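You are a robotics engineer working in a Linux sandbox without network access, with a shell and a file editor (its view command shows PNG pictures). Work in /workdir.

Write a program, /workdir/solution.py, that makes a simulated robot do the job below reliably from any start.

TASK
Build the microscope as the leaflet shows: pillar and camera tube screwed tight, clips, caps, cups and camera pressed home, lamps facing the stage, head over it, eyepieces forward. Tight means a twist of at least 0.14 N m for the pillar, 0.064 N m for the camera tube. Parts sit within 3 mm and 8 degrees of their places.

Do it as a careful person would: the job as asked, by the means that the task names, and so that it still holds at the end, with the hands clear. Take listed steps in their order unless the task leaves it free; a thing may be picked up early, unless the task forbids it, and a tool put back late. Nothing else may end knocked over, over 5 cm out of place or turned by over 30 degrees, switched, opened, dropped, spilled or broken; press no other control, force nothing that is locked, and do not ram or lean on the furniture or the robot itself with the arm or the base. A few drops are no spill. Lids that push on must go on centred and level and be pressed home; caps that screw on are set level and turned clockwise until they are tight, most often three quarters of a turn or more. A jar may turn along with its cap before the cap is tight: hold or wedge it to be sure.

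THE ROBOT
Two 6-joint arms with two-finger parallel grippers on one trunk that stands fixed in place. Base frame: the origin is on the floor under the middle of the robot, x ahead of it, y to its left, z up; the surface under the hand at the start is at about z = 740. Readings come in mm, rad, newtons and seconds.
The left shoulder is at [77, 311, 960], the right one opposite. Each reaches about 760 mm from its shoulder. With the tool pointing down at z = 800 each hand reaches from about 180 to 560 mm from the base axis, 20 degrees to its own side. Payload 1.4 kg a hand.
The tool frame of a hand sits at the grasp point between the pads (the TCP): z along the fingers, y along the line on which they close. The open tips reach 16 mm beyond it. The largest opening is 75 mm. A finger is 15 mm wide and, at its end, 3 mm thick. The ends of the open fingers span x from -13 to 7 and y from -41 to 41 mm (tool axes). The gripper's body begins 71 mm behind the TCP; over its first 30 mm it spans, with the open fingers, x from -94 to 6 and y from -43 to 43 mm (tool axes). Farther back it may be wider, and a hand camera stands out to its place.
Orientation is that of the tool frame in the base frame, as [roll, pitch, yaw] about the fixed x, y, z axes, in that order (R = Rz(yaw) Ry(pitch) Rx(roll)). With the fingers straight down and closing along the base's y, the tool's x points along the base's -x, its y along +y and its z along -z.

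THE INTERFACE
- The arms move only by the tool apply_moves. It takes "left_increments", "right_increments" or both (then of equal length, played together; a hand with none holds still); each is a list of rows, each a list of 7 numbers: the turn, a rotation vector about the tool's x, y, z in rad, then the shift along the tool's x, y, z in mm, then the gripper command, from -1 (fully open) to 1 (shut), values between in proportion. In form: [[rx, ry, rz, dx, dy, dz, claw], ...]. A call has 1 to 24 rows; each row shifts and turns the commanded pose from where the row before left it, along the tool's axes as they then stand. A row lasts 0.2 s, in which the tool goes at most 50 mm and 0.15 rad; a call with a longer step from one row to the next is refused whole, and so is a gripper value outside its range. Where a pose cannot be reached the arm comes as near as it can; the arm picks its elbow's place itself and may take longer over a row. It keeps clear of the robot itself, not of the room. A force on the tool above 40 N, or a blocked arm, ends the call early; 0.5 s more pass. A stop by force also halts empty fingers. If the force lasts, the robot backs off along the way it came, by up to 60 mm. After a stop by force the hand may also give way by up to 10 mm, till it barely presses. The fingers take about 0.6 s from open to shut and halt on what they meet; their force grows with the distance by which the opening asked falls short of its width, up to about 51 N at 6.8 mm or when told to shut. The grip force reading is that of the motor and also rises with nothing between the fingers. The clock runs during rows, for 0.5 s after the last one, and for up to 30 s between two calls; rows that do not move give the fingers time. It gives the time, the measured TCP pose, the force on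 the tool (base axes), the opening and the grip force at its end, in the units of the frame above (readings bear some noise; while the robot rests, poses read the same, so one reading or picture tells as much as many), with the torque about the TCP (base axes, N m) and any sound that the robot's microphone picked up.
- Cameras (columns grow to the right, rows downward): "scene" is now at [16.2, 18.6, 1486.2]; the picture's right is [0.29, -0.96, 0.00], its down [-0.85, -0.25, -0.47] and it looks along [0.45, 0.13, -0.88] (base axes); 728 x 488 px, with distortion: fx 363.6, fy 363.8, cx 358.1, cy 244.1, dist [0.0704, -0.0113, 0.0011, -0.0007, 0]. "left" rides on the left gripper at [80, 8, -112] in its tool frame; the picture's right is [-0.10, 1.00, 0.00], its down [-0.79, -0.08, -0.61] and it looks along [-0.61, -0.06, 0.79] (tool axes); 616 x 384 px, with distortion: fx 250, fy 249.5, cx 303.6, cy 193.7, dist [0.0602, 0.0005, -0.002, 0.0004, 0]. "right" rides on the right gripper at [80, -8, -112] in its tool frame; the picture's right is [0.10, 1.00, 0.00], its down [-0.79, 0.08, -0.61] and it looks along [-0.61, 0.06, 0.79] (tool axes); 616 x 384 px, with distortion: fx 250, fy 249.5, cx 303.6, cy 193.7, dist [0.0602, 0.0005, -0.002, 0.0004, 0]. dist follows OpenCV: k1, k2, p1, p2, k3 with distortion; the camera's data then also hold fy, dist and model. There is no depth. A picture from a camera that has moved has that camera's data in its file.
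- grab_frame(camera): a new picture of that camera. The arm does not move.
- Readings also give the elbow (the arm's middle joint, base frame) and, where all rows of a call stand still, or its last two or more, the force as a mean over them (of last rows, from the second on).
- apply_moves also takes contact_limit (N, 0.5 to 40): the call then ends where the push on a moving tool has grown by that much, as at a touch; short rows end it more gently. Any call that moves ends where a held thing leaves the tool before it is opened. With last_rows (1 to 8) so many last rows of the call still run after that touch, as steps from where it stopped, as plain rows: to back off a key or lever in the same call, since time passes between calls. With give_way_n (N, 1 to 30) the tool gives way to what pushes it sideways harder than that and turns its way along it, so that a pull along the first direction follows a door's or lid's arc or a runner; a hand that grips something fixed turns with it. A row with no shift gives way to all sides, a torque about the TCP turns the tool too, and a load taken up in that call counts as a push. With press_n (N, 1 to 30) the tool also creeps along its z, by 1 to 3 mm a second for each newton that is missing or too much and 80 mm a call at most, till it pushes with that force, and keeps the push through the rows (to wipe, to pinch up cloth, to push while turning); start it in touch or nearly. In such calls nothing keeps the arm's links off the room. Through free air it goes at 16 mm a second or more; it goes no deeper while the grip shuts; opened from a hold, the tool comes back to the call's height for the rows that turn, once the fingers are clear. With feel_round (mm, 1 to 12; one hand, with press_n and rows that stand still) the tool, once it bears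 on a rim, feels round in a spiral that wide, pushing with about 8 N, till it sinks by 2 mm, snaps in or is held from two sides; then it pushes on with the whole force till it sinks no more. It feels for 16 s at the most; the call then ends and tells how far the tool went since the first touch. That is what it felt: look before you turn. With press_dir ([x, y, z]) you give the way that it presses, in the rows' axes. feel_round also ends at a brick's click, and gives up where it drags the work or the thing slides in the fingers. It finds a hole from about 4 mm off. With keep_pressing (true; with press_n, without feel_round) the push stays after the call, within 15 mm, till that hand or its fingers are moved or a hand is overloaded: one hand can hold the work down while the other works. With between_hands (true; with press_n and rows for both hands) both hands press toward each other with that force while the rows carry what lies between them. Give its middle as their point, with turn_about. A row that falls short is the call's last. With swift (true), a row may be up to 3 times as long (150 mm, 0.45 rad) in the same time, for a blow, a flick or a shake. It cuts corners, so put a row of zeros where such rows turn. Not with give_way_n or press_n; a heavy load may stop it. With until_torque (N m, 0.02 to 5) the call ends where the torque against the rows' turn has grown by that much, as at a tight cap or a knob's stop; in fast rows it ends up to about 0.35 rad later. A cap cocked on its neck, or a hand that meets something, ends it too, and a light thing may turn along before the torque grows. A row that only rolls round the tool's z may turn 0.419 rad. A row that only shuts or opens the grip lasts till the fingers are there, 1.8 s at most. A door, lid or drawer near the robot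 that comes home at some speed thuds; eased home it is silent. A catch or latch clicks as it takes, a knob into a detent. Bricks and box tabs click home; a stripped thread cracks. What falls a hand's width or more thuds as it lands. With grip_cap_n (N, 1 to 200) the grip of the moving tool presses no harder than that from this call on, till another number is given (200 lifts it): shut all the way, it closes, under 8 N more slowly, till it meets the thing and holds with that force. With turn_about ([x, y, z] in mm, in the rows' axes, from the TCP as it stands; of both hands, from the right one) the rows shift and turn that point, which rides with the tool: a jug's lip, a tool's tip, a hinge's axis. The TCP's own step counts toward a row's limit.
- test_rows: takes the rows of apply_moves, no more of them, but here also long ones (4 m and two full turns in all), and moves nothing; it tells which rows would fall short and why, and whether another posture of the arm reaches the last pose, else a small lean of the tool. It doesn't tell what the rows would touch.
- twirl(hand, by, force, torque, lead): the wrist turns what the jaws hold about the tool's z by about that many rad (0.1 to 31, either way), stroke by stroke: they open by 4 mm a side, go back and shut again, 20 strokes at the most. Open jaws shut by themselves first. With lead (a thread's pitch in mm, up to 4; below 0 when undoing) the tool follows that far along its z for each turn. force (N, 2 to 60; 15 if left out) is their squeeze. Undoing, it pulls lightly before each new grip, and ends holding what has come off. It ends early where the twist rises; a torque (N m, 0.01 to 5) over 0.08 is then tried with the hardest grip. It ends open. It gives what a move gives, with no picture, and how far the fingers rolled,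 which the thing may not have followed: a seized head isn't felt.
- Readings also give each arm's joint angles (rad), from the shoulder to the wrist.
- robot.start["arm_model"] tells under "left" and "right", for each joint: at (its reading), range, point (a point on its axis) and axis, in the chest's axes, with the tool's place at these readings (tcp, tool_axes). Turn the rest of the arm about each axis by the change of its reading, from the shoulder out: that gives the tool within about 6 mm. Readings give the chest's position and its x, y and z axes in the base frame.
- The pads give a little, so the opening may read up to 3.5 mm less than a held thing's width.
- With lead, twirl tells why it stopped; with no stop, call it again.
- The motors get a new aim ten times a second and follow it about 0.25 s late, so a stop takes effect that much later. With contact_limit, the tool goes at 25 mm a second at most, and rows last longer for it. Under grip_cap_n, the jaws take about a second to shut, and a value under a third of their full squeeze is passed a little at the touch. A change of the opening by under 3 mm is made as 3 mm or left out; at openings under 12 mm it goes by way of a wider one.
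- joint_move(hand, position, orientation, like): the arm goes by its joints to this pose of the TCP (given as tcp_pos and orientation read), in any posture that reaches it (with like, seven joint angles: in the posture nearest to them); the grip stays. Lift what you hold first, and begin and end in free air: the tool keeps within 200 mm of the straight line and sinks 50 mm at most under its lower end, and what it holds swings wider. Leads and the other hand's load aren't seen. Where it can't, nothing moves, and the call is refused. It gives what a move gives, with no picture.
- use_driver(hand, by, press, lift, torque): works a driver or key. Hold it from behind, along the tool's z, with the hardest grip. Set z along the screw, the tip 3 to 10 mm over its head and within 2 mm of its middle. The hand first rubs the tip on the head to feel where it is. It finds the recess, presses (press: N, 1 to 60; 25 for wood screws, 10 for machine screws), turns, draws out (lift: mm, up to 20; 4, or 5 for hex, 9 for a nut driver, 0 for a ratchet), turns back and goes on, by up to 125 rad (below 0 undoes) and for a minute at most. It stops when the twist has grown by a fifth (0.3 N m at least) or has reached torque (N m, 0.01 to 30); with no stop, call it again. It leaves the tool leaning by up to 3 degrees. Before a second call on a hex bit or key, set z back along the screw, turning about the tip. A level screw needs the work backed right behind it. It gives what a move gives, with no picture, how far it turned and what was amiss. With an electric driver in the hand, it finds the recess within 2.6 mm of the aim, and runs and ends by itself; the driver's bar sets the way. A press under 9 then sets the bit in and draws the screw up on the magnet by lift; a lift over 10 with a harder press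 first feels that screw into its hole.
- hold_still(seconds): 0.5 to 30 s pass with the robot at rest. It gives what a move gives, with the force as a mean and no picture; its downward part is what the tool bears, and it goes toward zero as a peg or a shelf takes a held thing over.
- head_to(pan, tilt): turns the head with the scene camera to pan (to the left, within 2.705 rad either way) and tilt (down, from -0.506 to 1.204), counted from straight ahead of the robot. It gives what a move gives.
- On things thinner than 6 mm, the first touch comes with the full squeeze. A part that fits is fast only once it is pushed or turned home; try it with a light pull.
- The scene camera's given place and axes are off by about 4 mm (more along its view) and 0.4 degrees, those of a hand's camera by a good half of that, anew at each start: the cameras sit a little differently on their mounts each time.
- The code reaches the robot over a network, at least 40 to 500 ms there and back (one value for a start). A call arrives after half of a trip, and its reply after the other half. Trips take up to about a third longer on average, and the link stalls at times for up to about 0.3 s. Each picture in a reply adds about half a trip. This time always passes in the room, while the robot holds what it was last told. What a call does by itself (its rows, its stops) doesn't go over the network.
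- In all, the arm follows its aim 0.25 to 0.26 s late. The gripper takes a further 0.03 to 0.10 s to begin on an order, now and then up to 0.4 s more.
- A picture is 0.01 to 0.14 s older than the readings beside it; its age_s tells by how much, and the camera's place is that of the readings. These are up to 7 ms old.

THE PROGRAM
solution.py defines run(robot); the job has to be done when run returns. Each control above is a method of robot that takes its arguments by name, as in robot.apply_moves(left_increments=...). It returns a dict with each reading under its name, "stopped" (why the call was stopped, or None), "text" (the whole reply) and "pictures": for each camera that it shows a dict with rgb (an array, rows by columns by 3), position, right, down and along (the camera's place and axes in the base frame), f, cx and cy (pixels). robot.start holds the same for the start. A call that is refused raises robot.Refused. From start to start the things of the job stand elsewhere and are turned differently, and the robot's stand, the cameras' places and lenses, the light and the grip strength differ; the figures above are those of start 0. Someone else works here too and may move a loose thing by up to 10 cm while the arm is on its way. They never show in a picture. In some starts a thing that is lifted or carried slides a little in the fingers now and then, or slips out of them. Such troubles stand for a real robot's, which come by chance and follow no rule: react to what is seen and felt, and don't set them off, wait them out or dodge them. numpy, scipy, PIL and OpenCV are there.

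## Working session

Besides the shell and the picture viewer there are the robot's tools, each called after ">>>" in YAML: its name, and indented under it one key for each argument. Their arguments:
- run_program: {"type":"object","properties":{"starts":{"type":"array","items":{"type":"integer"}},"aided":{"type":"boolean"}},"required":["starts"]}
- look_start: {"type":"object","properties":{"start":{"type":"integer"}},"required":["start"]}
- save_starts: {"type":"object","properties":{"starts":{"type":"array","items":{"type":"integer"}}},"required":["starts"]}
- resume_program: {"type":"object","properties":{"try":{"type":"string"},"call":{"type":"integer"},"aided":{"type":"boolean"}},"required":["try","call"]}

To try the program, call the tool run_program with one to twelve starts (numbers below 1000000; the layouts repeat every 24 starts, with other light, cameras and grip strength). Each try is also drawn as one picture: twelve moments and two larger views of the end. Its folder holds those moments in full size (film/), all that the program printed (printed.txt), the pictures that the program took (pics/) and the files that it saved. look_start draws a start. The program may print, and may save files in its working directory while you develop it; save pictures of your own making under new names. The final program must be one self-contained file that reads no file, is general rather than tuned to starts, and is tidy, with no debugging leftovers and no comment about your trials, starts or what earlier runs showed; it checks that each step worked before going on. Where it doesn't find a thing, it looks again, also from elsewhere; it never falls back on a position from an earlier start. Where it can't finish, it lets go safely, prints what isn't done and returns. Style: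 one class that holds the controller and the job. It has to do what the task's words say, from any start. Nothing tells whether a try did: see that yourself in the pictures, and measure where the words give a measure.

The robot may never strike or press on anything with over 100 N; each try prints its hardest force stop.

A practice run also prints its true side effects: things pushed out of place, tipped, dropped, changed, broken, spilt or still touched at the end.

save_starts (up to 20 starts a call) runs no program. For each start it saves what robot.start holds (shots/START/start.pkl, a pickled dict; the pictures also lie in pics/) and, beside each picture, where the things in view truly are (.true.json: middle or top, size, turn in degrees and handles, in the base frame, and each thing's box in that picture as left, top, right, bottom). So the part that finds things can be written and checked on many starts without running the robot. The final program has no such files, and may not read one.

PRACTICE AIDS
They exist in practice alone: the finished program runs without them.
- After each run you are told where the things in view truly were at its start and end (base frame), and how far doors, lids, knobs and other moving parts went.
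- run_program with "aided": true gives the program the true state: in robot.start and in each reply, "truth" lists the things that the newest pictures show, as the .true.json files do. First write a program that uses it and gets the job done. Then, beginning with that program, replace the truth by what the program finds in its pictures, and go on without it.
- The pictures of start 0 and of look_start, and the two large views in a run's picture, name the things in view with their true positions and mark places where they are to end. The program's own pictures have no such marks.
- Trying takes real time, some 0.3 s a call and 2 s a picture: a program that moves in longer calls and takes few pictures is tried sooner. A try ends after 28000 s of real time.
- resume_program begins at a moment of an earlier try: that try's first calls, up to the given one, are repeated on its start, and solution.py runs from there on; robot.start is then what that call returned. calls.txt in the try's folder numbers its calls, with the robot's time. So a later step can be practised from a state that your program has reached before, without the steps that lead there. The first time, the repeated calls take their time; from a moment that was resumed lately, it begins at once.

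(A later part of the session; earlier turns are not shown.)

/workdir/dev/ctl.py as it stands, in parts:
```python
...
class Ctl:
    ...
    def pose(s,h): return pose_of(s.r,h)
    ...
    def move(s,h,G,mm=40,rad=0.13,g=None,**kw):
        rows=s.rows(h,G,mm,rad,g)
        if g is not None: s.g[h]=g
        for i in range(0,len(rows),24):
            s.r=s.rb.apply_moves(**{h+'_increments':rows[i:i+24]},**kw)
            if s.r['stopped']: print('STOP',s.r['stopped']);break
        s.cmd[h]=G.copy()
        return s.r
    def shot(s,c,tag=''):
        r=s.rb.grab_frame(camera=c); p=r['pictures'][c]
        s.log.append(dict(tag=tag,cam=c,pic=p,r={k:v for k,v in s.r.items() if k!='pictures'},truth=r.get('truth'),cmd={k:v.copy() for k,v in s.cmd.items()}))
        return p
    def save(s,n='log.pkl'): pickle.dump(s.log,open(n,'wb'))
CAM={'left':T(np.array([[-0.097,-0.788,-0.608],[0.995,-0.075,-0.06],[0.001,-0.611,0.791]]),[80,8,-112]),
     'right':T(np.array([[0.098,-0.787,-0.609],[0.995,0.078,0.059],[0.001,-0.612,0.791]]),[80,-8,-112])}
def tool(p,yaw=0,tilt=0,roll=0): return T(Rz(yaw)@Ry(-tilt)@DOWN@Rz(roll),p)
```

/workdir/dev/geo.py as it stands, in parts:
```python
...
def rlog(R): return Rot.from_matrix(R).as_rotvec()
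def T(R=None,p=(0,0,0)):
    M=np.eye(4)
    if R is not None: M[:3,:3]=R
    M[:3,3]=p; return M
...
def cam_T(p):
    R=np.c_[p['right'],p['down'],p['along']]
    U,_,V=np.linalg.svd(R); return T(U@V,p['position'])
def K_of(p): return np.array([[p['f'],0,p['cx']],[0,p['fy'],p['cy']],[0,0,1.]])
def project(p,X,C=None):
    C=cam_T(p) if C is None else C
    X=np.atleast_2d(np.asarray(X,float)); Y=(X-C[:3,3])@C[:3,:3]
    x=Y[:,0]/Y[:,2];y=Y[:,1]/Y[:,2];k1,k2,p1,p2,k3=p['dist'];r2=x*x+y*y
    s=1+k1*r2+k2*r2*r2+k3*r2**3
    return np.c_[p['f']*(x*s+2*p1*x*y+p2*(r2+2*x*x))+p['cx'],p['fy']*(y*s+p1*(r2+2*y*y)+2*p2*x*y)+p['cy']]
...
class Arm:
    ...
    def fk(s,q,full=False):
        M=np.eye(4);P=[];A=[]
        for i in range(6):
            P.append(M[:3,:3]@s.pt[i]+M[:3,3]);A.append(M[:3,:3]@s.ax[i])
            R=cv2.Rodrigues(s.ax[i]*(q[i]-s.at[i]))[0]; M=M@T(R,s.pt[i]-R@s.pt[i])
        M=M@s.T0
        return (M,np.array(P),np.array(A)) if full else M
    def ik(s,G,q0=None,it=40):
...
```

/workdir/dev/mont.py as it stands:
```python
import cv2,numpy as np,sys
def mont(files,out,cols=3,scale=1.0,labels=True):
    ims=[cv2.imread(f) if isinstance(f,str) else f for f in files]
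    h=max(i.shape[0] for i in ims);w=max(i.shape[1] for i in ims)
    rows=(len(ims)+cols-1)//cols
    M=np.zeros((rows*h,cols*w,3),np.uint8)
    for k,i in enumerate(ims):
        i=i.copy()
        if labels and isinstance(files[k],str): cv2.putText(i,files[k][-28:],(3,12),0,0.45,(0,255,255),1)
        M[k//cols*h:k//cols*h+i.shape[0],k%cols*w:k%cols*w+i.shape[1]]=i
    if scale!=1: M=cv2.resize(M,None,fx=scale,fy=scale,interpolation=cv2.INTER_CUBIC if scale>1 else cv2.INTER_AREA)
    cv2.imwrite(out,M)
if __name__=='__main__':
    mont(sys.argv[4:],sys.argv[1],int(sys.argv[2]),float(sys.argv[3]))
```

View /workdir/runs/004_start2/film.png

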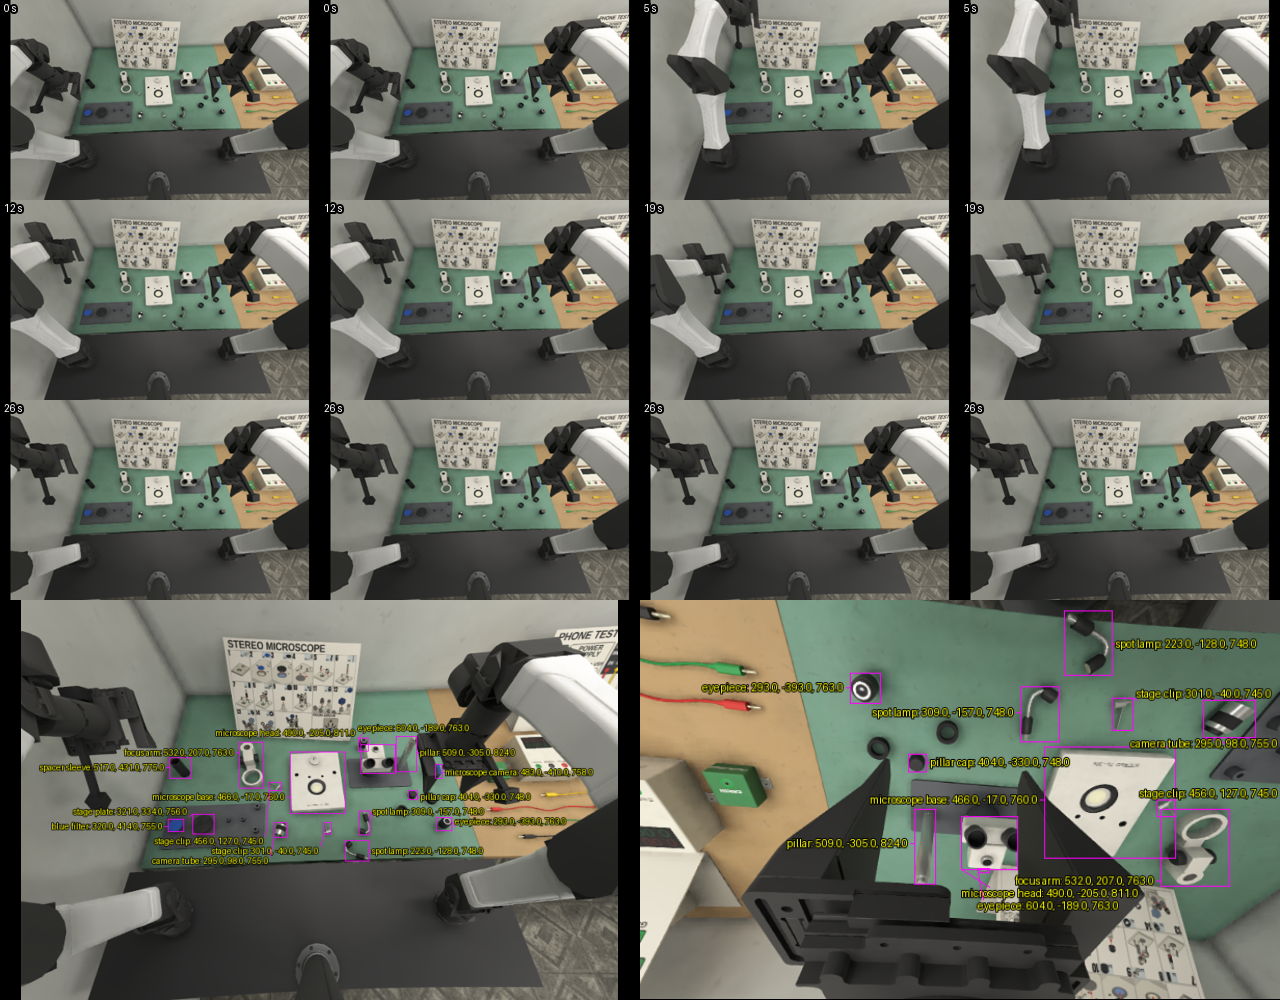

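View /workdir/tmp/a.png

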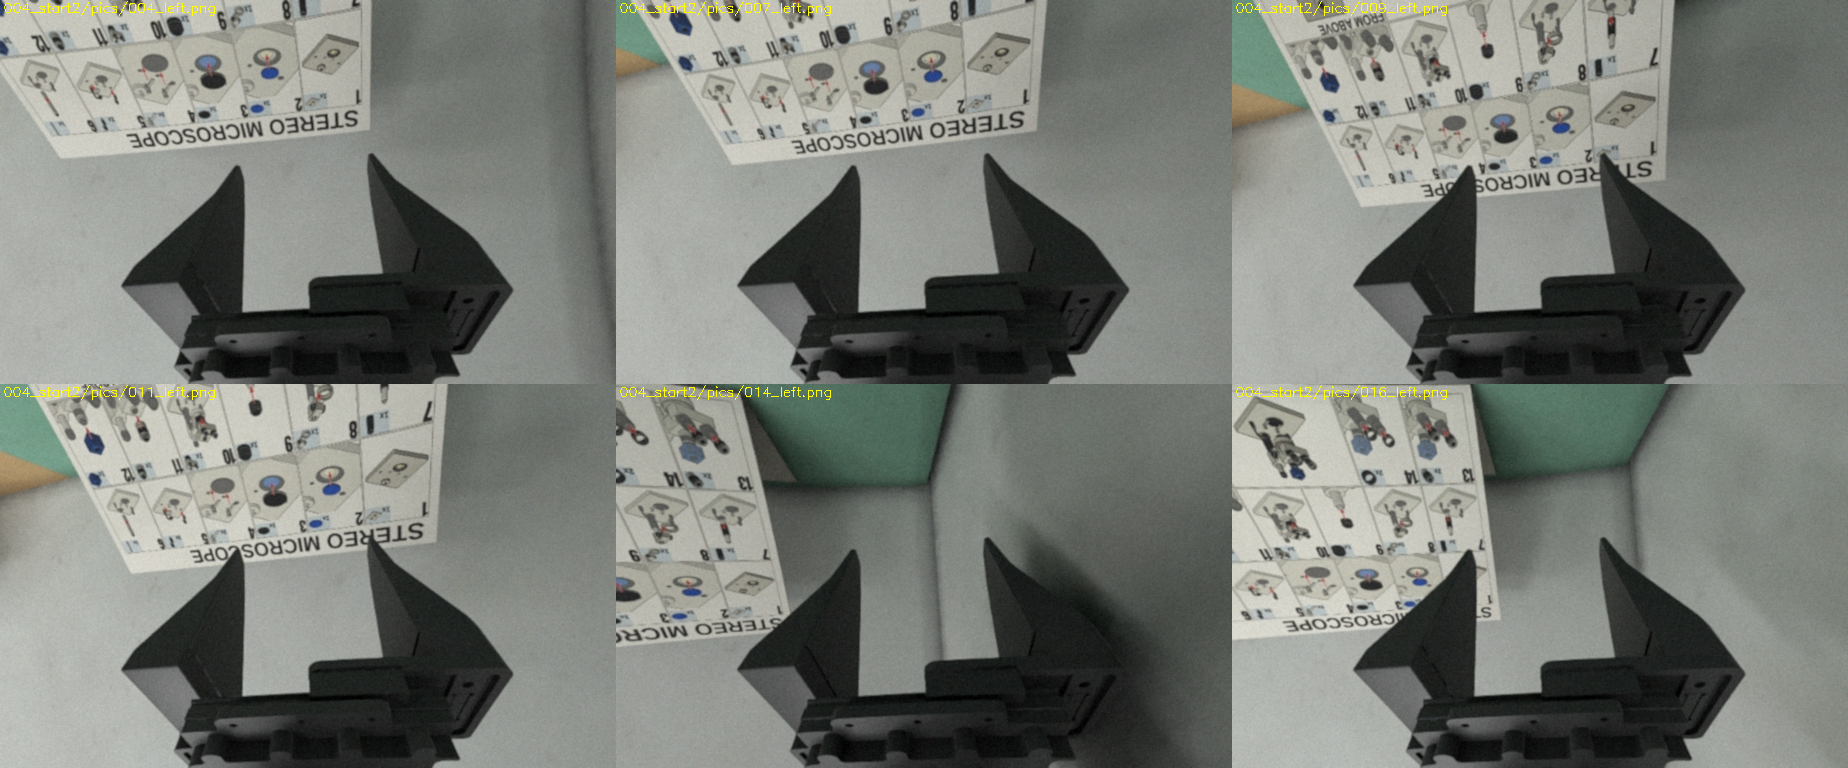

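```bash
cd /workdir; cat > solution.py <<'E'
import sys,os,time
sys.path.insert(0,'/workdir/dev')
def run(robot):
    from ctl import Ctl,tool,np,inv,rlog,T
    np.set_printoptions(precision=1,suppress=True,linewidth=200)
    c=Ctl(robot)
    def go(h,G,**k):
        q,e=c.arm[h].ik(G,c.q(h))
        if e>0.5: print('unreach',G[:3,3],e); return
        r=c.move(h,G,**k); D=inv(G)@c.pose(h)
        print(G[:3,3],'err',c.pose(h)[:3,3]-G[:3,3],np.degrees(rlog(D[:3,:3])),'dq',1000*(c.q(h)-q),r[h+'_wrist_force'],r['clock'],[l for l in r['text'].split('\n') if 'reach' in l])
        return r
    h='left'
    def hold():
        c.r=robot.hold_still(seconds=1.0); G=c.cmd[h]
        print('   hold',c.pose(h)[:3,3]-G[:3,3],c.r[h+'_wrist_force'])
    go(h,tool([400,300,950],0,0.0)); hold()
    go(h,tool([400,300,880],0,0.0)); hold()
    go(h,tool([400,250,880],0,0.0)); hold()
    go(h,tool([400,300,880],0,0.0)); hold()
    for y in (298,296,294,292,290,288,286,284,282,280): go(h,tool([400,y,880],0,0.0))
    for x in (402,404,406,408,410,412,410,408,406,404,402,400): go(h,tool([x,280,880],0,0.0))
    for z in (882,884,886,888,890,892,890,888,886,884,882,880): go(h,tool([400,280,z],0,0.0))
    go(h,tool([450,200,980],-0.15,0.5))
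    for z in (1020,930,860):
        for y in (200,80,-40) if z!=930 else (-40,80,200):
            go(h,tool([620+(z-740)*0.2+0.1*(y-200),y,z-10],-0.15-0.0015*(200-y),0.75)); c.shot('left',f'{y},{z}')
    go(h,tool([480,200,1000],-0.15,0.6))
    c.save()
E
```

```text
(no output)
```

>>> run_program:
  starts: [2]

```text
start 2: the program ran to its end; ended at 55 s after 58 calls; force stops 0; side effects: none; picture: runs/005_start2/film.png
truly, at the start (base frame, mm): microscope base middle [466.0, -17.0, 760.0], turned -88.0 degrees; blue filter middle [320.0, 414.0, 755.0], turned -90.0 degrees; stage plate middle [321.0, 334.0, 756.0], turned -90.0 degrees; spot lamp middle [223.0, -128.0, 748.0], turned -19.0 degrees; spot lamp middle [309.0, -157.0, 748.0], turned 99.0 degrees; spacer sleeve middle [517.0, 431.0, 775.0], turned 87.0 degrees; focus arm middle [532.0, 207.0, 763.0], turned -79.0 degrees; microscope head middle [490.0, -205.0, 811.0], turned -90.0 degrees; eyepiece middle [604.0, -189.0, 763.0], turned -4.0 degrees; eyepiece middle [293.0, -393.0, 763.0], turned 63.0 degrees; stage clip middle [456.0, 127.0, 745.0], turned 54.0 degrees; stage clip middle [301.0, -40.0, 745.0], turned 16.0 degrees; pillar middle [509.0, -305.0, 824.0], turned -90.0 degrees; pillar cap middle [404.0, -330.0, 748.0], turned -79.0 degrees; camera tube middle [295.0, 98.0, 755.0], turned -19.0 degrees; microscope camera middle [483.0, -410.0, 758.0], turned 177.0 degrees
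truly, at the end (base frame, mm): microscope base middle [466.0, -17.0, 760.0], turned -88.0 degrees; blue filter middle [320.0, 414.0, 755.0], turned -90.0 degrees; stage plate middle [321.0, 334.0, 756.0], turned -90.0 degrees; spot lamp middle [223.0, -128.0, 748.0], turned -19.0 degrees; spot lamp middle [309.0, -157.0, 748.0], turned 99.0 degrees; spacer sleeve middle [517.0, 431.0, 775.0], turned 87.0 degrees; focus arm middle [532.0, 207.0, 763.0], turned -79.0 degrees; microscope head middle [490.0, -205.0, 811.0], turned -90.0 degrees; eyepiece middle [604.0, -189.0, 763.0], turned -4.0 degrees; eyepiece middle [293.0, -393.0, 763.0], turned 63.0 degrees; stage clip middle [456.0, 127.0, 745.0], turned 54.0 degrees; stage clip middle [301.0, -40.0, 745.0], turned 16.0 degrees; pillar middle [509.0, -305.0, 824.0], turned -90.0 degrees; pillar cap middle [404.0, -330.0, 748.0], turned -79.0 degrees; camera tube middle [295.0, 98.0, 755.0], turned -19.0 degrees; microscope camera middle [483.0, -410.0, 758.0], turned 177.0 degrees
] err [-0.1  2.3 -2.4] [-0.1  0.7  0.1] dq [-5.1 13.9 -9.6  8.1  2.1 -7.1] [3.0, 0.8, -0.4] 30.7 []
[400. 280. 882.] err [ 0.3  2.  -3. ] [-0.1  0.5  0.1] dq [-5.1 11.1 -4.6  1.   2.1 -7.1] [2.2, 0.8, 0.0] 31.6 []
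[400. 280. 884.] err [ 0.3  1.9 -5. ] [-0.1  0.5  0.1] dq [-5.1 13.3  0.4 -6.2  2.1 -7.1] [1.8, -0.1, -0.9] 32.4 []
[400. 280. 886.] err [-0.6  2.1 -6.2] [-0.1  0.6  0.2] dq [ -5.1  13.4   5.4 -10.4   2.1  -7.1] [1.0, 0.9, -1.2] 33.3 []
[400. 280. 888.] err [-2.5  2.2 -6.6] [-0.2  1.   0.2] dq [-5.1 13.5 10.6 -5.6  2.1 -7.1] [0.2, 0.2, -1.5] 34.2 []
[400. 280. 890.] err [-2.4  2.1 -7.1] [-0.2  1.   0.2] dq [-5.1 14.5 10.8 -6.8  2.1 -7.1] [0.3, -0.5, -2.4] 35.0 []
[400. 280. 892.] err [-2.1  2.  -8. ] [-0.2  1.   0.2] dq [-5.1 16.4 10.  -9.   2.1 -7.1] [0.3, 1.3, -2.1] 35.9 []
[400. 280. 890.] err [-1.9  2.1 -5.3] [-0.1  0.8  0.2] dq [-3.1 12.5  6.8 -3.8  2.1 -7.1] [-0.3, 0.2, -1.4] 36.8 []
[400. 280. 888.] err [-1.9  2.  -3.3] [-0.1  0.8  0.1] dq [-3.1 10.4  1.6  3.4  2.1 -7.1] [1.8, -0.4, -0.1] 37.6 []
[400. 280. 886.] err [-0.7  1.8 -1.5] [-0.1  0.5  0.2] dq [-3.1  8.4 -3.6  5.6  2.1 -7.1] [2.5, -0.4, 0.2] 38.5 []
[400. 280. 884.] err [0.2 1.8 0. ] [-0.1  0.3  0.2] dq [-3.1  6.3 -6.6  5.7  2.2 -7.1] [1.2, 0.6, 0.9] 39.3 []
[400. 280. 882.] err [0.5 1.8 0.5] [-0.1  0.2  0.2] dq [-3.1  4.1 -6.6  5.9  2.1 -7.1] [-0.6, 0.4, 0.3] 40.2 []
[400. 280. 880.] err [0.9 1.5 2. ] [-0.1 -0.   0.2] dq [-3.1  1.9 -9.6  8.1  2.1 -7.1] [-1.3, 0.5, 0.7] 41.0 []
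[450. 200. 980.] err [ -3.8   1.5 -10.2] [0.1 1.8 0.3] dq [-2.6 16.1 11.8  4.9 -4.7 -5.8] [-0.4, 0.7, -1.5] 42.7 []
unreach [ 676.  200. 1010.] 21.91119117711103
unreach [ 664.   80. 1010.] 37.31487909240868
unreach [ 652.  -40. 1010.] 70.50399612541617
unreach [634. -40. 920.] 27.559773467133855
[646.  80. 920.] err [-3.   4.8  1.1] [-0.5  0.7 -0.6] dq [ -5.6 -13.6  14.2  10.7   5.3   6.5] [-7.3, 1.5, -1.9] 45.7 []
[658. 200. 920.] err [-0.3  0.1 -7.4] [-0.4  1.  -0.1] dq [  0.8  17.8 -12.2   9.7   4.7   2.7] [7.8, -2.0, 0.2] 47.4 []
[644. 200. 850.] err [-1.2  3.   3. ] [-0.4 -0.1 -0.1] dq [ -3.8 -12.    8.7   3.7   3.6  -0.6] [0.9, -0.3, 1.3] 48.7 []
[632.  80. 850.] err [0.5 4.2 8. ] [ 0.1 -0.5  0.2] dq [ -7.9 -20.2   8.6   5.6  -7.1 -10.4] [-7.3, 3.1, 0.1] 50.4 []
[620. -40. 850.] err [-1.3  1.6  2.6] [ 0.2  0.2 -0.1] dq [ -2.8 -16.9  19.6   0.4  -5.6   0.2] [-6.5, 3.1, -0.6] 52.1 []
[ 480.  200. 1000.] err [-0.4 -2.4 -7.9] [-0.1  0.8  0.2] dq [ 6.3 12.6 11.2 -8.5  2.6  4.2] [0.9, -1.1, -1.1] 54.6 []
```

```bash
cd /workdir; head -30 runs/005_start2/printed.txt; python3 - <<'E'
import sys;sys.path.insert(0,'dev')
from mont import *
import glob
f=sorted(glob.glob('runs/005_start2/pics/*left.png'))[1:]
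print(f)
mont([cv2.imread(x)[::-1,::-1][60:] for x in f[-8:][::1][2:]],'tmp/a.png',2,1.6)
E
```

```text
[400. 300. 950.] err [-3.5  3.8 -0.7] [-0.2  0.  -0.1] dq [ -9.1 -15.5  22.3  -9.4   3.1  -7.1] [-6.0, 0.6, -1.6] 1.6 []
   hold [-3.1  3.7 -0.6] [-3.8, -0.4, -1.2]
[400. 300. 880.] err [3.1 3.7 3.2] [-0.1 -0.8 -0.1] dq [-9.1 -5.2 -9.5  0.1  2.1 -7. ] [2.0, 0.5, 1.9] 4.4 []
   hold [3.  3.6 3.1] [0.6, 0.7, 0.6]
[400. 250. 880.] err [-0.3  4.9  0.7] [-0.1 -0.3  0.1] dq [-10.6  -8.2   8.7  -4.1   2.1 -12.5] [-0.5, -0.3, -0.7] 7.1 []
   hold [-0.2  4.7  0.7] [-3.3, 0.6, 0.3]
[400. 300. 880.] err [ 0.6 -1.3 -0.8] [-0.1  0.  -0.2] dq [ 2.9  3.9 -2.6  0.2  2.1  7. ] [1.8, -0.3, 0.6] 9.9 []
   hold [ 0.5 -1.2 -0.8] [1.5, -0.5, 0.2]
[400. 298. 880.] err [ 0.3  0.2 -0.6] [-0.2  0.1 -0.2] dq [-0.3  3.8 -2.4  0.1  3.1  3.8] [0.8, -0.3, 0.4] 12.4 []
[400. 296. 880.] err [ 0.4  1.7 -0.6] [-0.1  0.1  0. ] dq [-3.5  3.8 -2.4  0.   2.1 -1.4] [0.9, 0.4, 0.2] 13.3 []
[400. 294. 880.] err [ 0.4  3.2 -0.6] [-0.1  0.1  0. ] dq [-6.7  3.7 -2.3  0.   2.1 -6.6] [1.2, 0.9, -0.5] 14.1 []
[400. 292. 880.] err [ 0.1  2.2 -0.6] [-0.1  0.1  0.1] dq [-4.9  3.5 -2.  -0.1  2.1 -6.9] [1.1, -0.3, 0.0] 15.0 []
[400. 290. 880.] err [ 0.1  3.3 -0.6] [-0.1  0.1  0.1] dq [-7.1  3.3 -1.7 -0.2  2.1 -9.1] [1.2, 0.7, 0.8] 15.9 []
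[400. 288. 880.] err [ 0.1  2.5 -0.7] [-0.1  0.1  0.1] dq [-5.3  3.1 -1.4 -0.3  2.1 -7.3] [1.5, 1.3, 1.0] 16.7 []
[400. 286. 880.] err [ 0.1  2.7 -0.7] [-0.1  0.1  0.1] dq [-5.5  2.9 -1.  -0.4  2.1 -6.5] [0.5, -0.3, 0.5] 17.6 []
[400. 284. 880.] err [ 0.   2.8 -0.6] [-0.1  0.1  0.1] dq [-6.7  2.6 -0.6 -0.5  2.1 -8.7] [1.2, -0.7, -0.2] 18.5 []
[400. 282. 880.] err [ 0.1  2.8 -0.7] [-0.1  0.1  0.1] dq [-6.9  2.3 -0.1 -0.7  2.1 -8.9] [0.9, 1.8, 0.4] 19.4 []
[400. 280. 880.] err [-0.2  3.2 -0.6] [-0.1  0.1  0.1] dq [-7.1  1.9  0.4 -0.9  2.1 -8.1] [0.4, 0.5, -0.8] 20.2 []
[402. 280. 880.] err [-2.   3.2 -0.5] [-0.1  0.1  0.1] dq [-6.9 -5.5 10.6 -4.7  2.1 -7.8] [-1.5, 0.4, 0.9] 21.1 []
[404. 280. 880.] err [-1.   2.8  1.1] [-0.1 -0.4  0.1] dq [ -6.6 -10.9  10.9  -6.5   2.1  -7.5] [-2.5, 0.1, -1.2] 21.9 []
[406. 280. 880.] err [-0.3  2.8  1.5] [-0.1 -0.5  0.1] dq [ -6.3 -11.3  10.2  -7.5   2.1  -7.3] [-4.3, 1.2, -0.8] 22.8 []
[408. 280. 880.] err [-0.4  2.2  1.6] [-0.1 -0.5  0.1] dq [ -4.1 -11.8  11.7  -7.4   2.1  -6. ] [-5.6, 0.8, -1.5] 23.7 []
[410. 280. 880.] err [-0.3  1.9  1.4] [-0.1 -0.6  0.1] dq [ -3.8 -12.3  12.2  -8.5   2.1  -5.8] [-3.2, 0.5, -0.1] 24.6 []
[412. 280. 880.] err [-1.4  1.8  1.6] [-0.1 -0.6  0.1] dq [ -3.6 -16.8  18.8 -10.6   2.1  -5.5] [-4.2, 0.0, -0.3] 25.4 []
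[410. 280. 880.] err [0.5 1.8 1.6] [-0.1 -0.6  0.1] dq [ -3.8 -11.3   7.1  -8.4   2.1  -5.8] [-1.6, 0.6, 0.0] 26.3 []
[408. 280. 880.] err [2.4 1.8 1.5] [-0.1 -0.6  0.1] dq [-4.1 -3.8 -2.3 -4.4  2.1 -6. ] [0.6, 0.1, -0.1] 27.2 []
[406. 280. 880.] err [ 1.5  1.9 -0.4] [-0.1 -0.2  0.1] dq [-4.3  3.7 -3.8 -2.5  2.1 -6.3] [2.0, 0.5, -0.4] 28.1 []
[404. 280. 880.] err [ 1.7  2.  -1.4] [-0.1  0.2  0.1] dq [-4.6 10.1 -8.1  1.5  2.1 -6.5] [4.4, 0.0, 0.0] 28.9 []
[402. 280. 880.] err [-1.4  2.3 -3. ] [-0.1  0.8  0.1] dq [-4.9 10.5 -0.4  4.3  2.1 -6.8] [3.5, 0.3, -0.8] 29.8 []
[400. 280. 880.] err [-0.1  2.3 -2.4] [-0.1  0.7  0.1] dq [-5.1 13.9 -9.6  8.1  2.1 -7.1] [3.0, 0.8, -0.4] 30.7 []
['runs/005_start2/pics/052_left.png', 'runs/005_start2/pics/053_left.png', 'runs/005_start2/pics/054_left.png', 'runs/005_start2/pics/055_left.png', 'runs/005_start2/pics/057_left.png', 'runs/005_start2/pics/059_left.png', 'runs/005_start2/pics/062_left.png', 'runs/005_start2/pics/064_left.png', 'runs/005_start2/pics/066_left.png']
```

View /workdir/tmp/a.png

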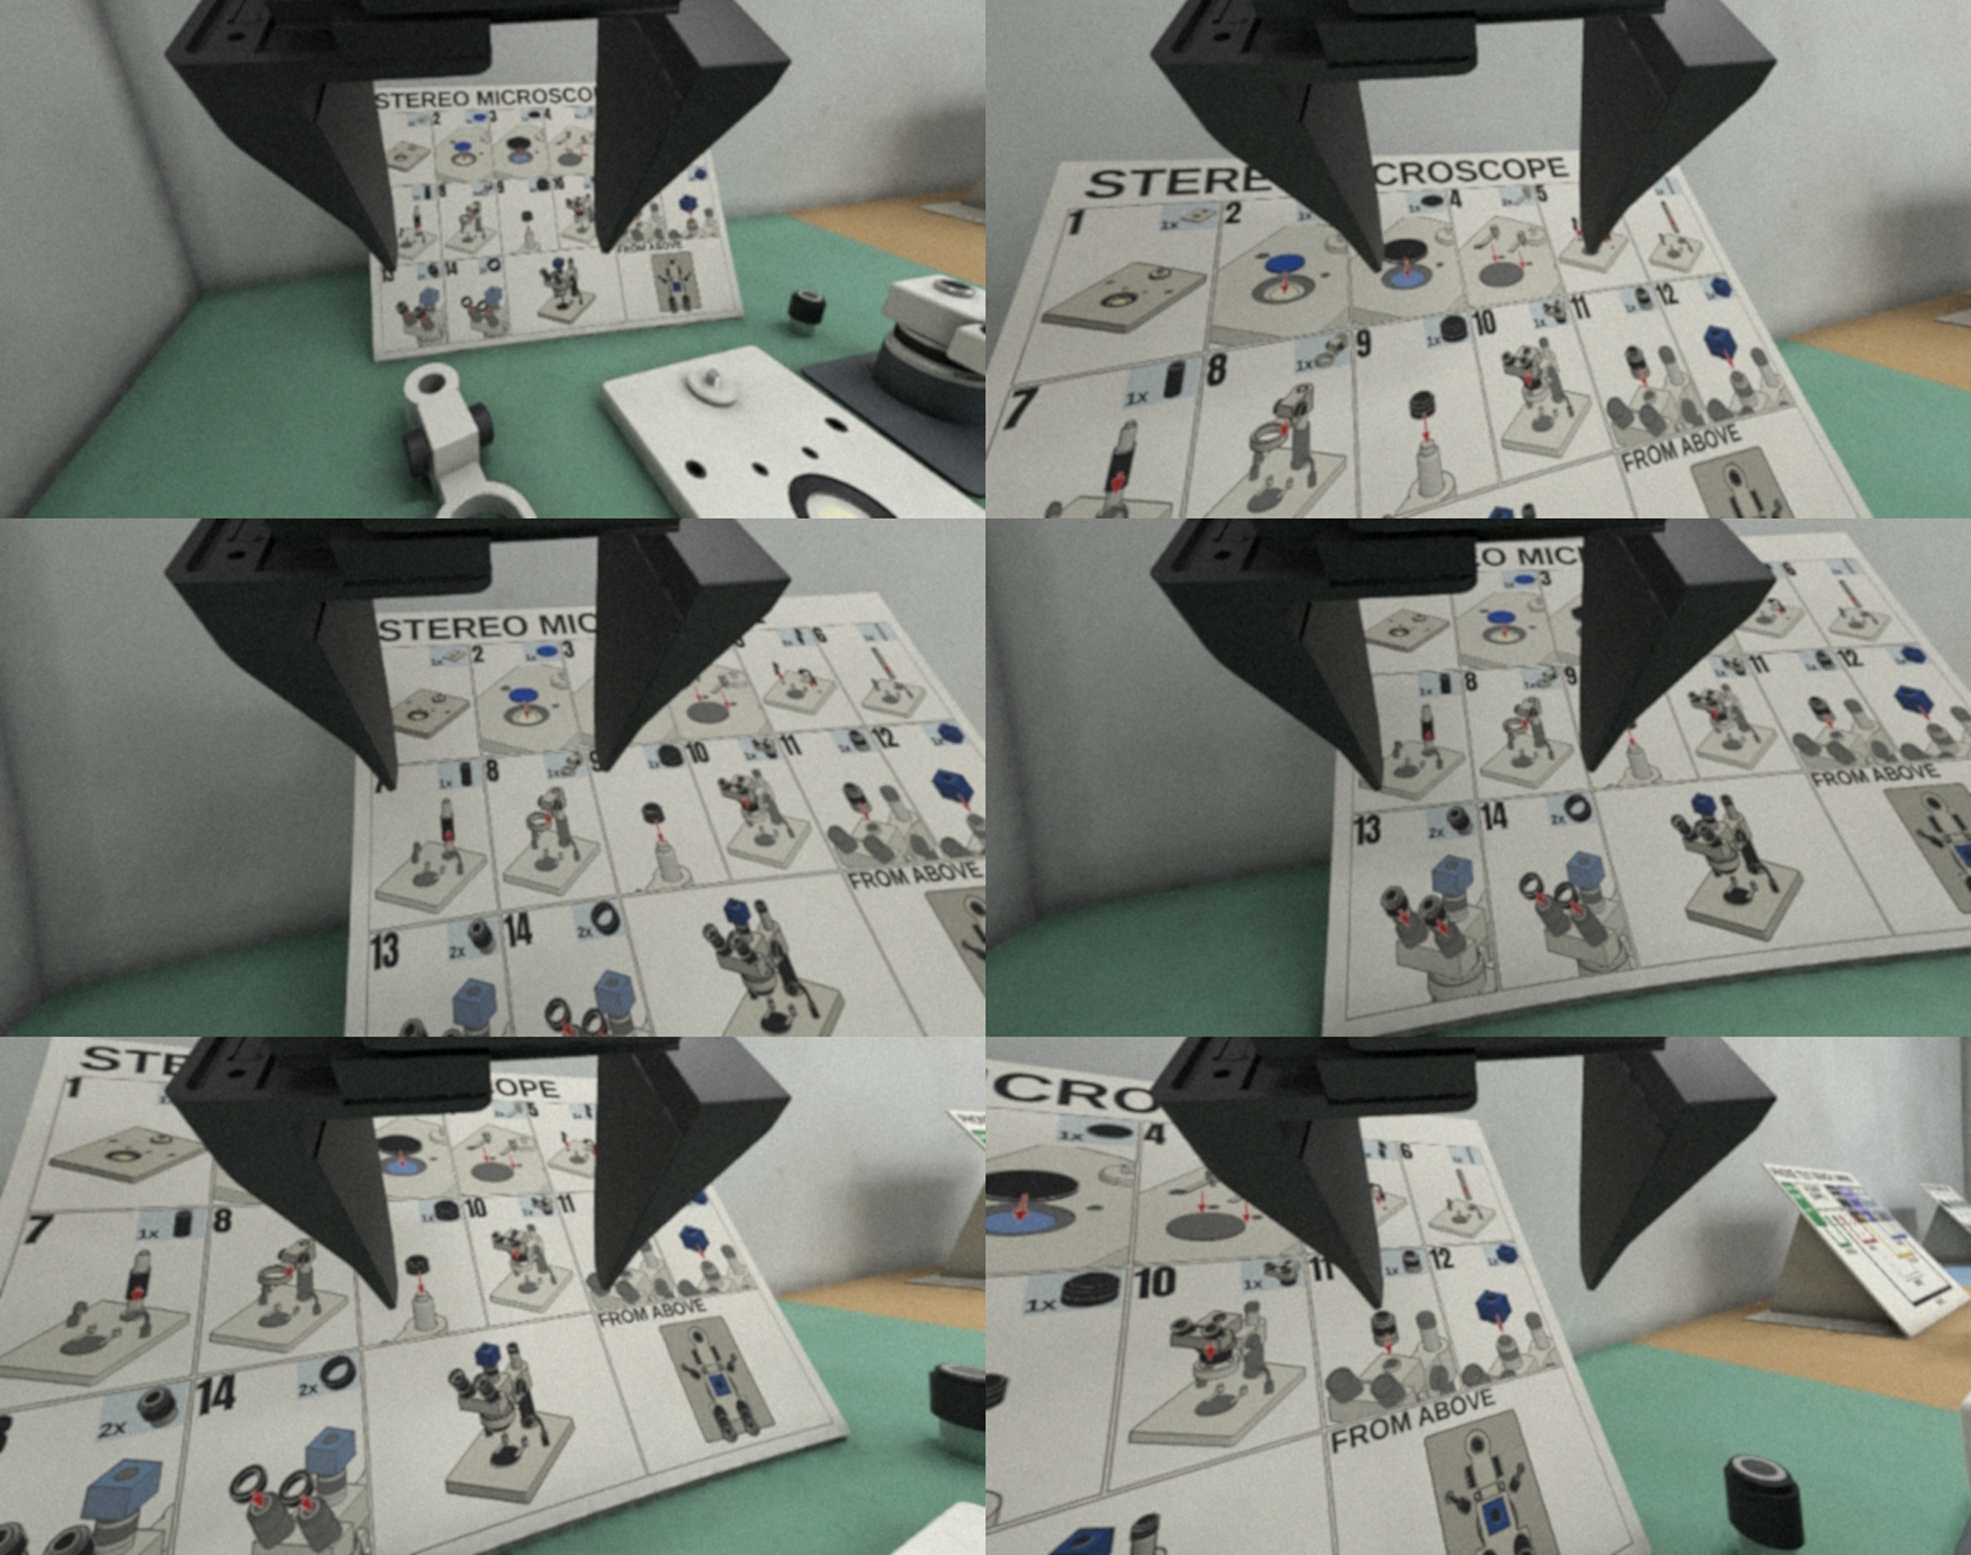

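```bash
cd /workdir
cat >> dev/ctl.py <<'E'
HAND=np.array([[0,40,8,10],[0,-40,8,10],[-8,48,-20,20],[-8,-48,-20,20],[-20,55,-55,32],[-20,-55,-55,32],[-44,0,-90,55],[-60,40,-90,40],[-60,-40,-90,40],[-44,0,-150,45],[-44,0,-210,55],[85,0,-118,32],[40,0,-125,22]],float)
def clear(G,obs):
    P=HAND[:,:3]@G[:3,:3].T+G[:3,3]; m=(P[:,2]-HAND[:,3]-740).min()
    for (x,y,r,z) in obs:
        dr=np.maximum(np.hypot(P[:,0]-x,P[:,1]-y)-r,0); dz=np.maximum(P[:,2]-z,0)
        m=min(m,(np.hypot(dr,dz)-HAND[:,3]).min())
    return m
def obstacles(truth):
    return [(t['centre'][0],t['centre'][1],(max(t['size'][:2])*0.62 if t['tilt']<30 else max(t['size'])*0.6),t['foot_top_z'][1]) for t in truth]
def alltruth(s):
    seen={}
    for c in ['scene','left','right']:
        for t in json.load(open(f'/workdir/shots/{s}/pics/000_{c}.true.json'))['things']: seen[(t['name'],tuple(t['centre']))]=t
    return list(seen.values())
def view_pose(h,P,dist,yaw,tilt,roll=0,up=0.25):
    R=tool([0,0,0],yaw,tilt,roll)[:3,:3]; C=CAM[h]
    d=np.array([0,-up,1.]);d=d/np.linalg.norm(d)*dist
    return T(R,np.array(P)-R@(C[:3,:3]@d+C[:3,3]))
def path(c,h,G,obs,margin=10):
    a=c.arm[h]; q0,_=a.ik(c.cmd[h],c.q(h)); q1,e=a.ik(G,q0)
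    if e>0.3 or (q1<a.rng[:,0]+0.04).any() or (q1>a.rng[:,1]-0.04).any() or q1[2]<0.45: return None
    for lift in (0,0.15,0.3,0.5,0.7):
        n=int(np.ceil(max(abs(q1-q0).max()+2*lift,0.05)/0.06)); out=[];ok=True
        for i in range(1,n+1):
            u=i/n; q=q0+(q1-q0)*u; q[1]-=lift*np.sin(np.pi*u)
            M=a.fk(q); out.append(M)
            if clear(M,obs)<margin or M[0,3]>700 or M[1,3]>600: ok=False;break
        if ok: return out
def follow(c,h,poses,**kw):
    rows=[]
    for M in poses:
        rows+=c.rows(h,M,48,0.145); c.cmd[h]=M
    for i in range(0,len(rows),24):
        c.r=c.rb.apply_moves(**{h+'_increments':rows[i:i+24]},**kw)
        if c.r['stopped'] or 'reach' in c.r['text']:
            print('STOP',c.r['stopped'],[l for l in c.r['text'].split('\n') if 'reach' in l]); c.cmd[h]=c.pose(h); return False
    return True
E
cat > solution.py <<'E'
import sys,os,time
sys.path.insert(0,'/workdir/dev')
def run(robot):
    from ctl import Ctl,tool,np,inv,rlog,T,alltruth,obstacles,view_pose,path,follow,clear
    np.set_printoptions(precision=1,suppress=True,linewidth=200)
    t0=time.time()
    c=Ctl(robot); S=int(os.getcwd().split('start')[-1])%24
    tr=alltruth(S); obs=obstacles(tr); rng=np.random.default_rng(S)
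    b=[t for t in tr if t['name']=='microscope base'][0]
    park={'left':tool([250,450,1000],0.6,0.2),'right':tool([250,-450,1000],-0.6,0.2)}
    for h in park: follow(c,h,path(c,h,park[h],obs))
    c.shot('scene','scene')
    for h,sy in (('left',300),('right',-300)):
        tg=[(t['name'],t['centre'],3) for t in tr if (t['centre'][1]>40)==(h=='left') and t is not b]+[('base',b['centre'],14)]
        if S==2 and h=='right': tg+=[('cup',[352,-283,745],3)]
        for name,P,n in tg:
            if name in('microscope head','focus arm'): n=7
            az=np.arctan2(P[1]-sy,P[0]-60); got=[]
            for k in range(400):
                dist={'base':rng.uniform(170,330),'microscope head':rng.uniform(150,220),'focus arm':rng.uniform(150,200),'pillar':200}.get(name,rng.uniform(130,150+k*0.3))
                v=np.array([az+rng.uniform(-1.9,1.9),rng.uniform(-0.5,0.7),rng.uniform(-0.4,0.4)])
                if any(np.linalg.norm(v-g)<(1.0 if n<5 else 0.6)*(1-k/500) for g in got): continue
                G=view_pose(h,P,dist,*v,up=rng.uniform(0.25,0.55))
                if clear(G,obs)<12: continue
                p=path(c,h,G,obs)
                if p is None: continue
                follow(c,h,p); c.shot(h,name); got.append(v)
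                if len(got)>=n: break
            print(name,len(got),round(time.time()-t0))
        follow(c,h,path(c,h,park[h],obs))
    c.save()
E
```

```text
(no output)
```

>>> run_program:
  starts: [2,0]
  aided: true

```text
start 2: the program ran to its end; ended at 564 s after 220 calls; force stops 0; side effects: none; picture: runs/006_start2/film.png
truly, at the start (base frame, mm): microscope base middle [466.0, -17.0, 760.0], turned -88.0 degrees; blue filter middle [320.0, 414.0, 755.0], turned -90.0 degrees; stage plate middle [321.0, 334.0, 756.0], turned -90.0 degrees; spot lamp middle [223.0, -128.0, 748.0], turned -19.0 degrees; spot lamp middle [309.0, -157.0, 748.0], turned 99.0 degrees; spacer sleeve middle [517.0, 431.0, 775.0], turned 87.0 degrees; focus arm middle [532.0, 207.0, 763.0], turned -79.0 degrees; microscope head middle [490.0, -205.0, 811.0], turned -90.0 degrees; eyepiece middle [604.0, -189.0, 763.0], turned -4.0 degrees; eyepiece middle [293.0, -393.0, 763.0], turned 63.0 degrees; stage clip middle [456.0, 127.0, 745.0], turned 54.0 degrees; stage clip middle [301.0, -40.0, 745.0], turned 16.0 degrees; pillar middle [509.0, -305.0, 824.0], turned -90.0 degrees; pillar cap middle [404.0, -330.0, 748.0], turned -79.0 degrees; camera tube middle [295.0, 98.0, 755.0], turned -19.0 degrees; microscope camera middle [483.0, -410.0, 758.0], turned 177.0 degrees
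truly, at the end (base frame, mm): microscope base middle [466.0, -17.0, 760.0], turned -88.0 degrees; blue filter middle [320.0, 414.0, 755.0], turned -90.0 degrees; stage plate middle [321.0, 334.0, 756.0], turned -90.0 degrees; spot lamp middle [223.0, -128.0, 748.0], turned -19.0 degrees; spot lamp middle [309.0, -157.0, 748.0], turned 99.0 degrees; spacer sleeve middle [517.0, 431.0, 775.0], turned 87.0 degrees; focus arm middle [532.0, 207.0, 763.0], turned -79.0 degrees; microscope head middle [490.0, -205.0, 811.0], turned -90.0 degrees; eyepiece middle [604.0, -189.0, 763.0], turned -4.0 degrees; eyepiece middle [293.0, -393.0, 763.0], turned 63.0 degrees; stage clip middle [456.0, 127.0, 745.0], turned 54.0 degrees; stage clip middle [301.0, -40.0, 745.0], turned 16.0 degrees; pillar middle [509.0, -305.0, 824.0], turned -90.0 degrees; pillar cap middle [404.0, -330.0, 748.0], turned -79.0 degrees; camera tube middle [295.0, 98.0, 755.0], turned -19.0 degrees; microscope camera middle [483.0, -410.0, 758.0], turned 177.0 degrees
STOP stopped in row 7 (left hand): the arm was blocked (forearm on something outside); the commanded pose is now the measured one []
blue filter 3 17
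stage plate 3 34
STOP stopped in row 15 (left hand): the arm was blocked; the commanded pose is now the measured one []
spacer sleeve 3 52
focus arm 7 85
stage clip 3 101
STOP None ["left hand out of reach, approached as far as the arm can: row 3 (row 3: the arm would meet the robot's body; short by 4.0 mm and 0.07 rad)"]
camera tube 3 117
base 14 177
STOP None ["right hand out of reach, approached as far as the arm can: row 2 (row 2: the arm would meet the robot's body; short by 17.0 mm and 0.105 rad)"]
STOP None ["right hand out of reach, approached as far as the arm can: row 3 (row 3: the arm would meet the robot's body; short by 2.0 mm and 0.07 rad)"]
spot lamp 3 189
spot lamp 3 199
microscope head 7 230
eyepiece 2 239
eyepiece 3 259
STOP None ["right hand out of reach, approached as far as the arm can: row 7 (row 7: the arm would meet the robot's body; short by 5.0 mm and 0.07 rad)"]
stage clip 3 276
pillar 3 294
pillar cap 3 310
microscope camera 3 321
base 14 385
cup 3 402

start 0: the program ran to its end; ended at 558 s after 213 calls; force stops 0; side effects: none; picture: runs/006_start0/film.png
truly, at the start (base frame, mm): microscope base middle [455.0, 130.0, 760.0], turned -91.0 degrees; blue filter middle [314.0, 537.0, 755.0], turned -90.0 degrees; stage plate middle [314.0, 457.0, 756.0], turned -90.0 degrees; spot lamp middle [461.0, 598.0, 748.0], turned 132.0 degrees; spot lamp middle [235.0, 143.0, 748.0], turned -15.0 degrees; spacer sleeve middle [605.0, 297.0, 775.0], turned -25.0 degrees; focus arm middle [490.0, 438.0, 763.0], turned -2.0 degrees; microscope head middle [485.0, -49.0, 809.0], turned 69.0 degrees; eyepiece middle [302.0, 34.0, 763.0], turned 71.0 degrees; eyepiece middle [384.0, -10.0, 763.0], turned -113.0 degrees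; stage clip middle [406.0, 409.0, 745.0], turned 124.0 degrees; stage clip middle [226.0, 595.0, 745.0], turned 94.0 degrees; pillar middle [528.0, -152.0, 824.0], turned -92.0 degrees; pillar cap middle [332.0, -241.0, 748.0], turned 20.0 degrees; camera tube middle [488.0, -306.0, 755.0], turned -148.0 degrees; microscope camera middle [364.0, -180.0, 758.0], turned 8.0 degrees
truly, at the end (base frame, mm): microscope base middle [455.0, 130.0, 760.0], turned -91.0 degrees; blue filter middle [314.0, 537.0, 755.0], turned -90.0 degrees; stage plate middle [314.0, 457.0, 756.0], turned -90.0 degrees; spot lamp middle [461.0, 598.0, 748.0], turned 132.0 degrees; spot lamp middle [235.0, 143.0, 748.0], turned -15.0 degrees; spacer sleeve middle [605.0, 297.0, 775.0], turned -25.0 degrees; focus arm middle [490.0, 438.0, 763.0], turned -2.0 degrees; microscope head middle [485.0, -49.0, 809.0], turned 69.0 degrees; eyepiece middle [302.0, 34.0, 763.0], turned 71.0 degrees; eyepiece middle [384.0, -10.0, 763.0], turned -113.0 degrees; stage clip middle [406.0, 409.0, 745.0], turned 124.0 degrees; stage clip middle [226.0, 595.0, 745.0], turned 94.0 degrees; pillar middle [528.0, -152.0, 824.0], turned -92.0 degrees; pillar cap middle [332.0, -241.0, 748.0], turned 20.0 degrees; camera tube middle [488.0, -306.0, 755.0], turned -148.0 degrees; microscope camera middle [364.0, -180.0, 758.0], turned 8.0 degrees
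STOP stopped in row 4 (left hand): the arm was blocked; the commanded pose is now the measured one []
blue filter 3 17
stage plate 3 33
STOP stopped in row 13 (left hand): the arm was blocked (forearm on something outside); the commanded pose is now the measured one []
spot lamp 3 48
STOP None ["left hand out of reach, approached as far as the arm can: row 22 (row 22: the arm would meet the robot's body; short by 20.0 mm and 0.07 rad)"]
spot lamp 3 71
STOP None ["left hand out of reach, approached as far as the arm can: row 8 (row 8: the arm can't take that pose from this posture; short by 3.0 mm and 0.052 rad)"]
spacer sleeve 3 85
focus arm 7 117
stage clip 3 133
STOP stopped in row 14 (left hand): the arm was blocked (forearm on something outside); the commanded pose is now the measured one []
STOP stopped in row 3 (left hand): the arm was blocked; the commanded pose is now the measured one []
stage clip 3 144
base 14 215
microscope head 5 242
STOP None ["right hand out of reach, approached as far as the arm can: row 4 (row 4: the arm would meet the robot's body; short by 4.0 mm and 0.052 rad)"]
eyepiece 3 252
eyepiece 3 270
pillar 3 290
pillar cap 3 304
camera tube 3 320
microscope camera 3 335
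base 13 385
```

```bash
ls /workdir/runs
```

```text
003_start2
004_start2
005_start2
006_start0
006_start2
```

```bash
cd /workdir; cat > dev/crops.py <<'E'
import sys;sys.path.insert(0,'/workdir/dev')
from ctl import *
from mont import mont
def crops(names,out,runs=('006_start2','006_start0'),half=60,size=320,cols=6,gamma=0.7):
    ims=[]
    for run in runs:
        L=pickle.load(open(f'runs/{run}/log.pkl','rb')); tr=alltruth(int(run.split('start')[1]))
        for i,e in enumerate(L):
            if e['tag'] not in names: continue
            p=e['pic']; cand=[t['centre'] for t in tr if t['name'].endswith(e['tag'])] or [[352,-283,745]]
            P=min(cand,key=lambda c:np.linalg.norm(np.array(c)-p['position'])); u,v=project(p,P)[0]
            s=size/2/half; M=np.array([[-s,0,size/2+s*u],[0,-s,size/2+s*v]])
            im=cv2.warpAffine(p['rgb'][...,::-1],M,(size,size),flags=cv2.INTER_CUBIC)
            im=(255*(im/255.)**gamma).astype(np.uint8)
            cv2.putText(im,f"{run[-1]}:{i}",(3,14),0,0.5,(0,255,255),1); ims.append(im)
    mont(ims,out,cols)
if __name__=='__main__':
    crops(['stage clip','spot lamp'],'tmp/a.png',half=75)
    crops(['camera tube','eyepiece','pillar cap','cup','microscope camera'],'tmp/b.png',half=55,size=280,cols=7)
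E
python3 dev/crops.py
```

```text
(no output)
```

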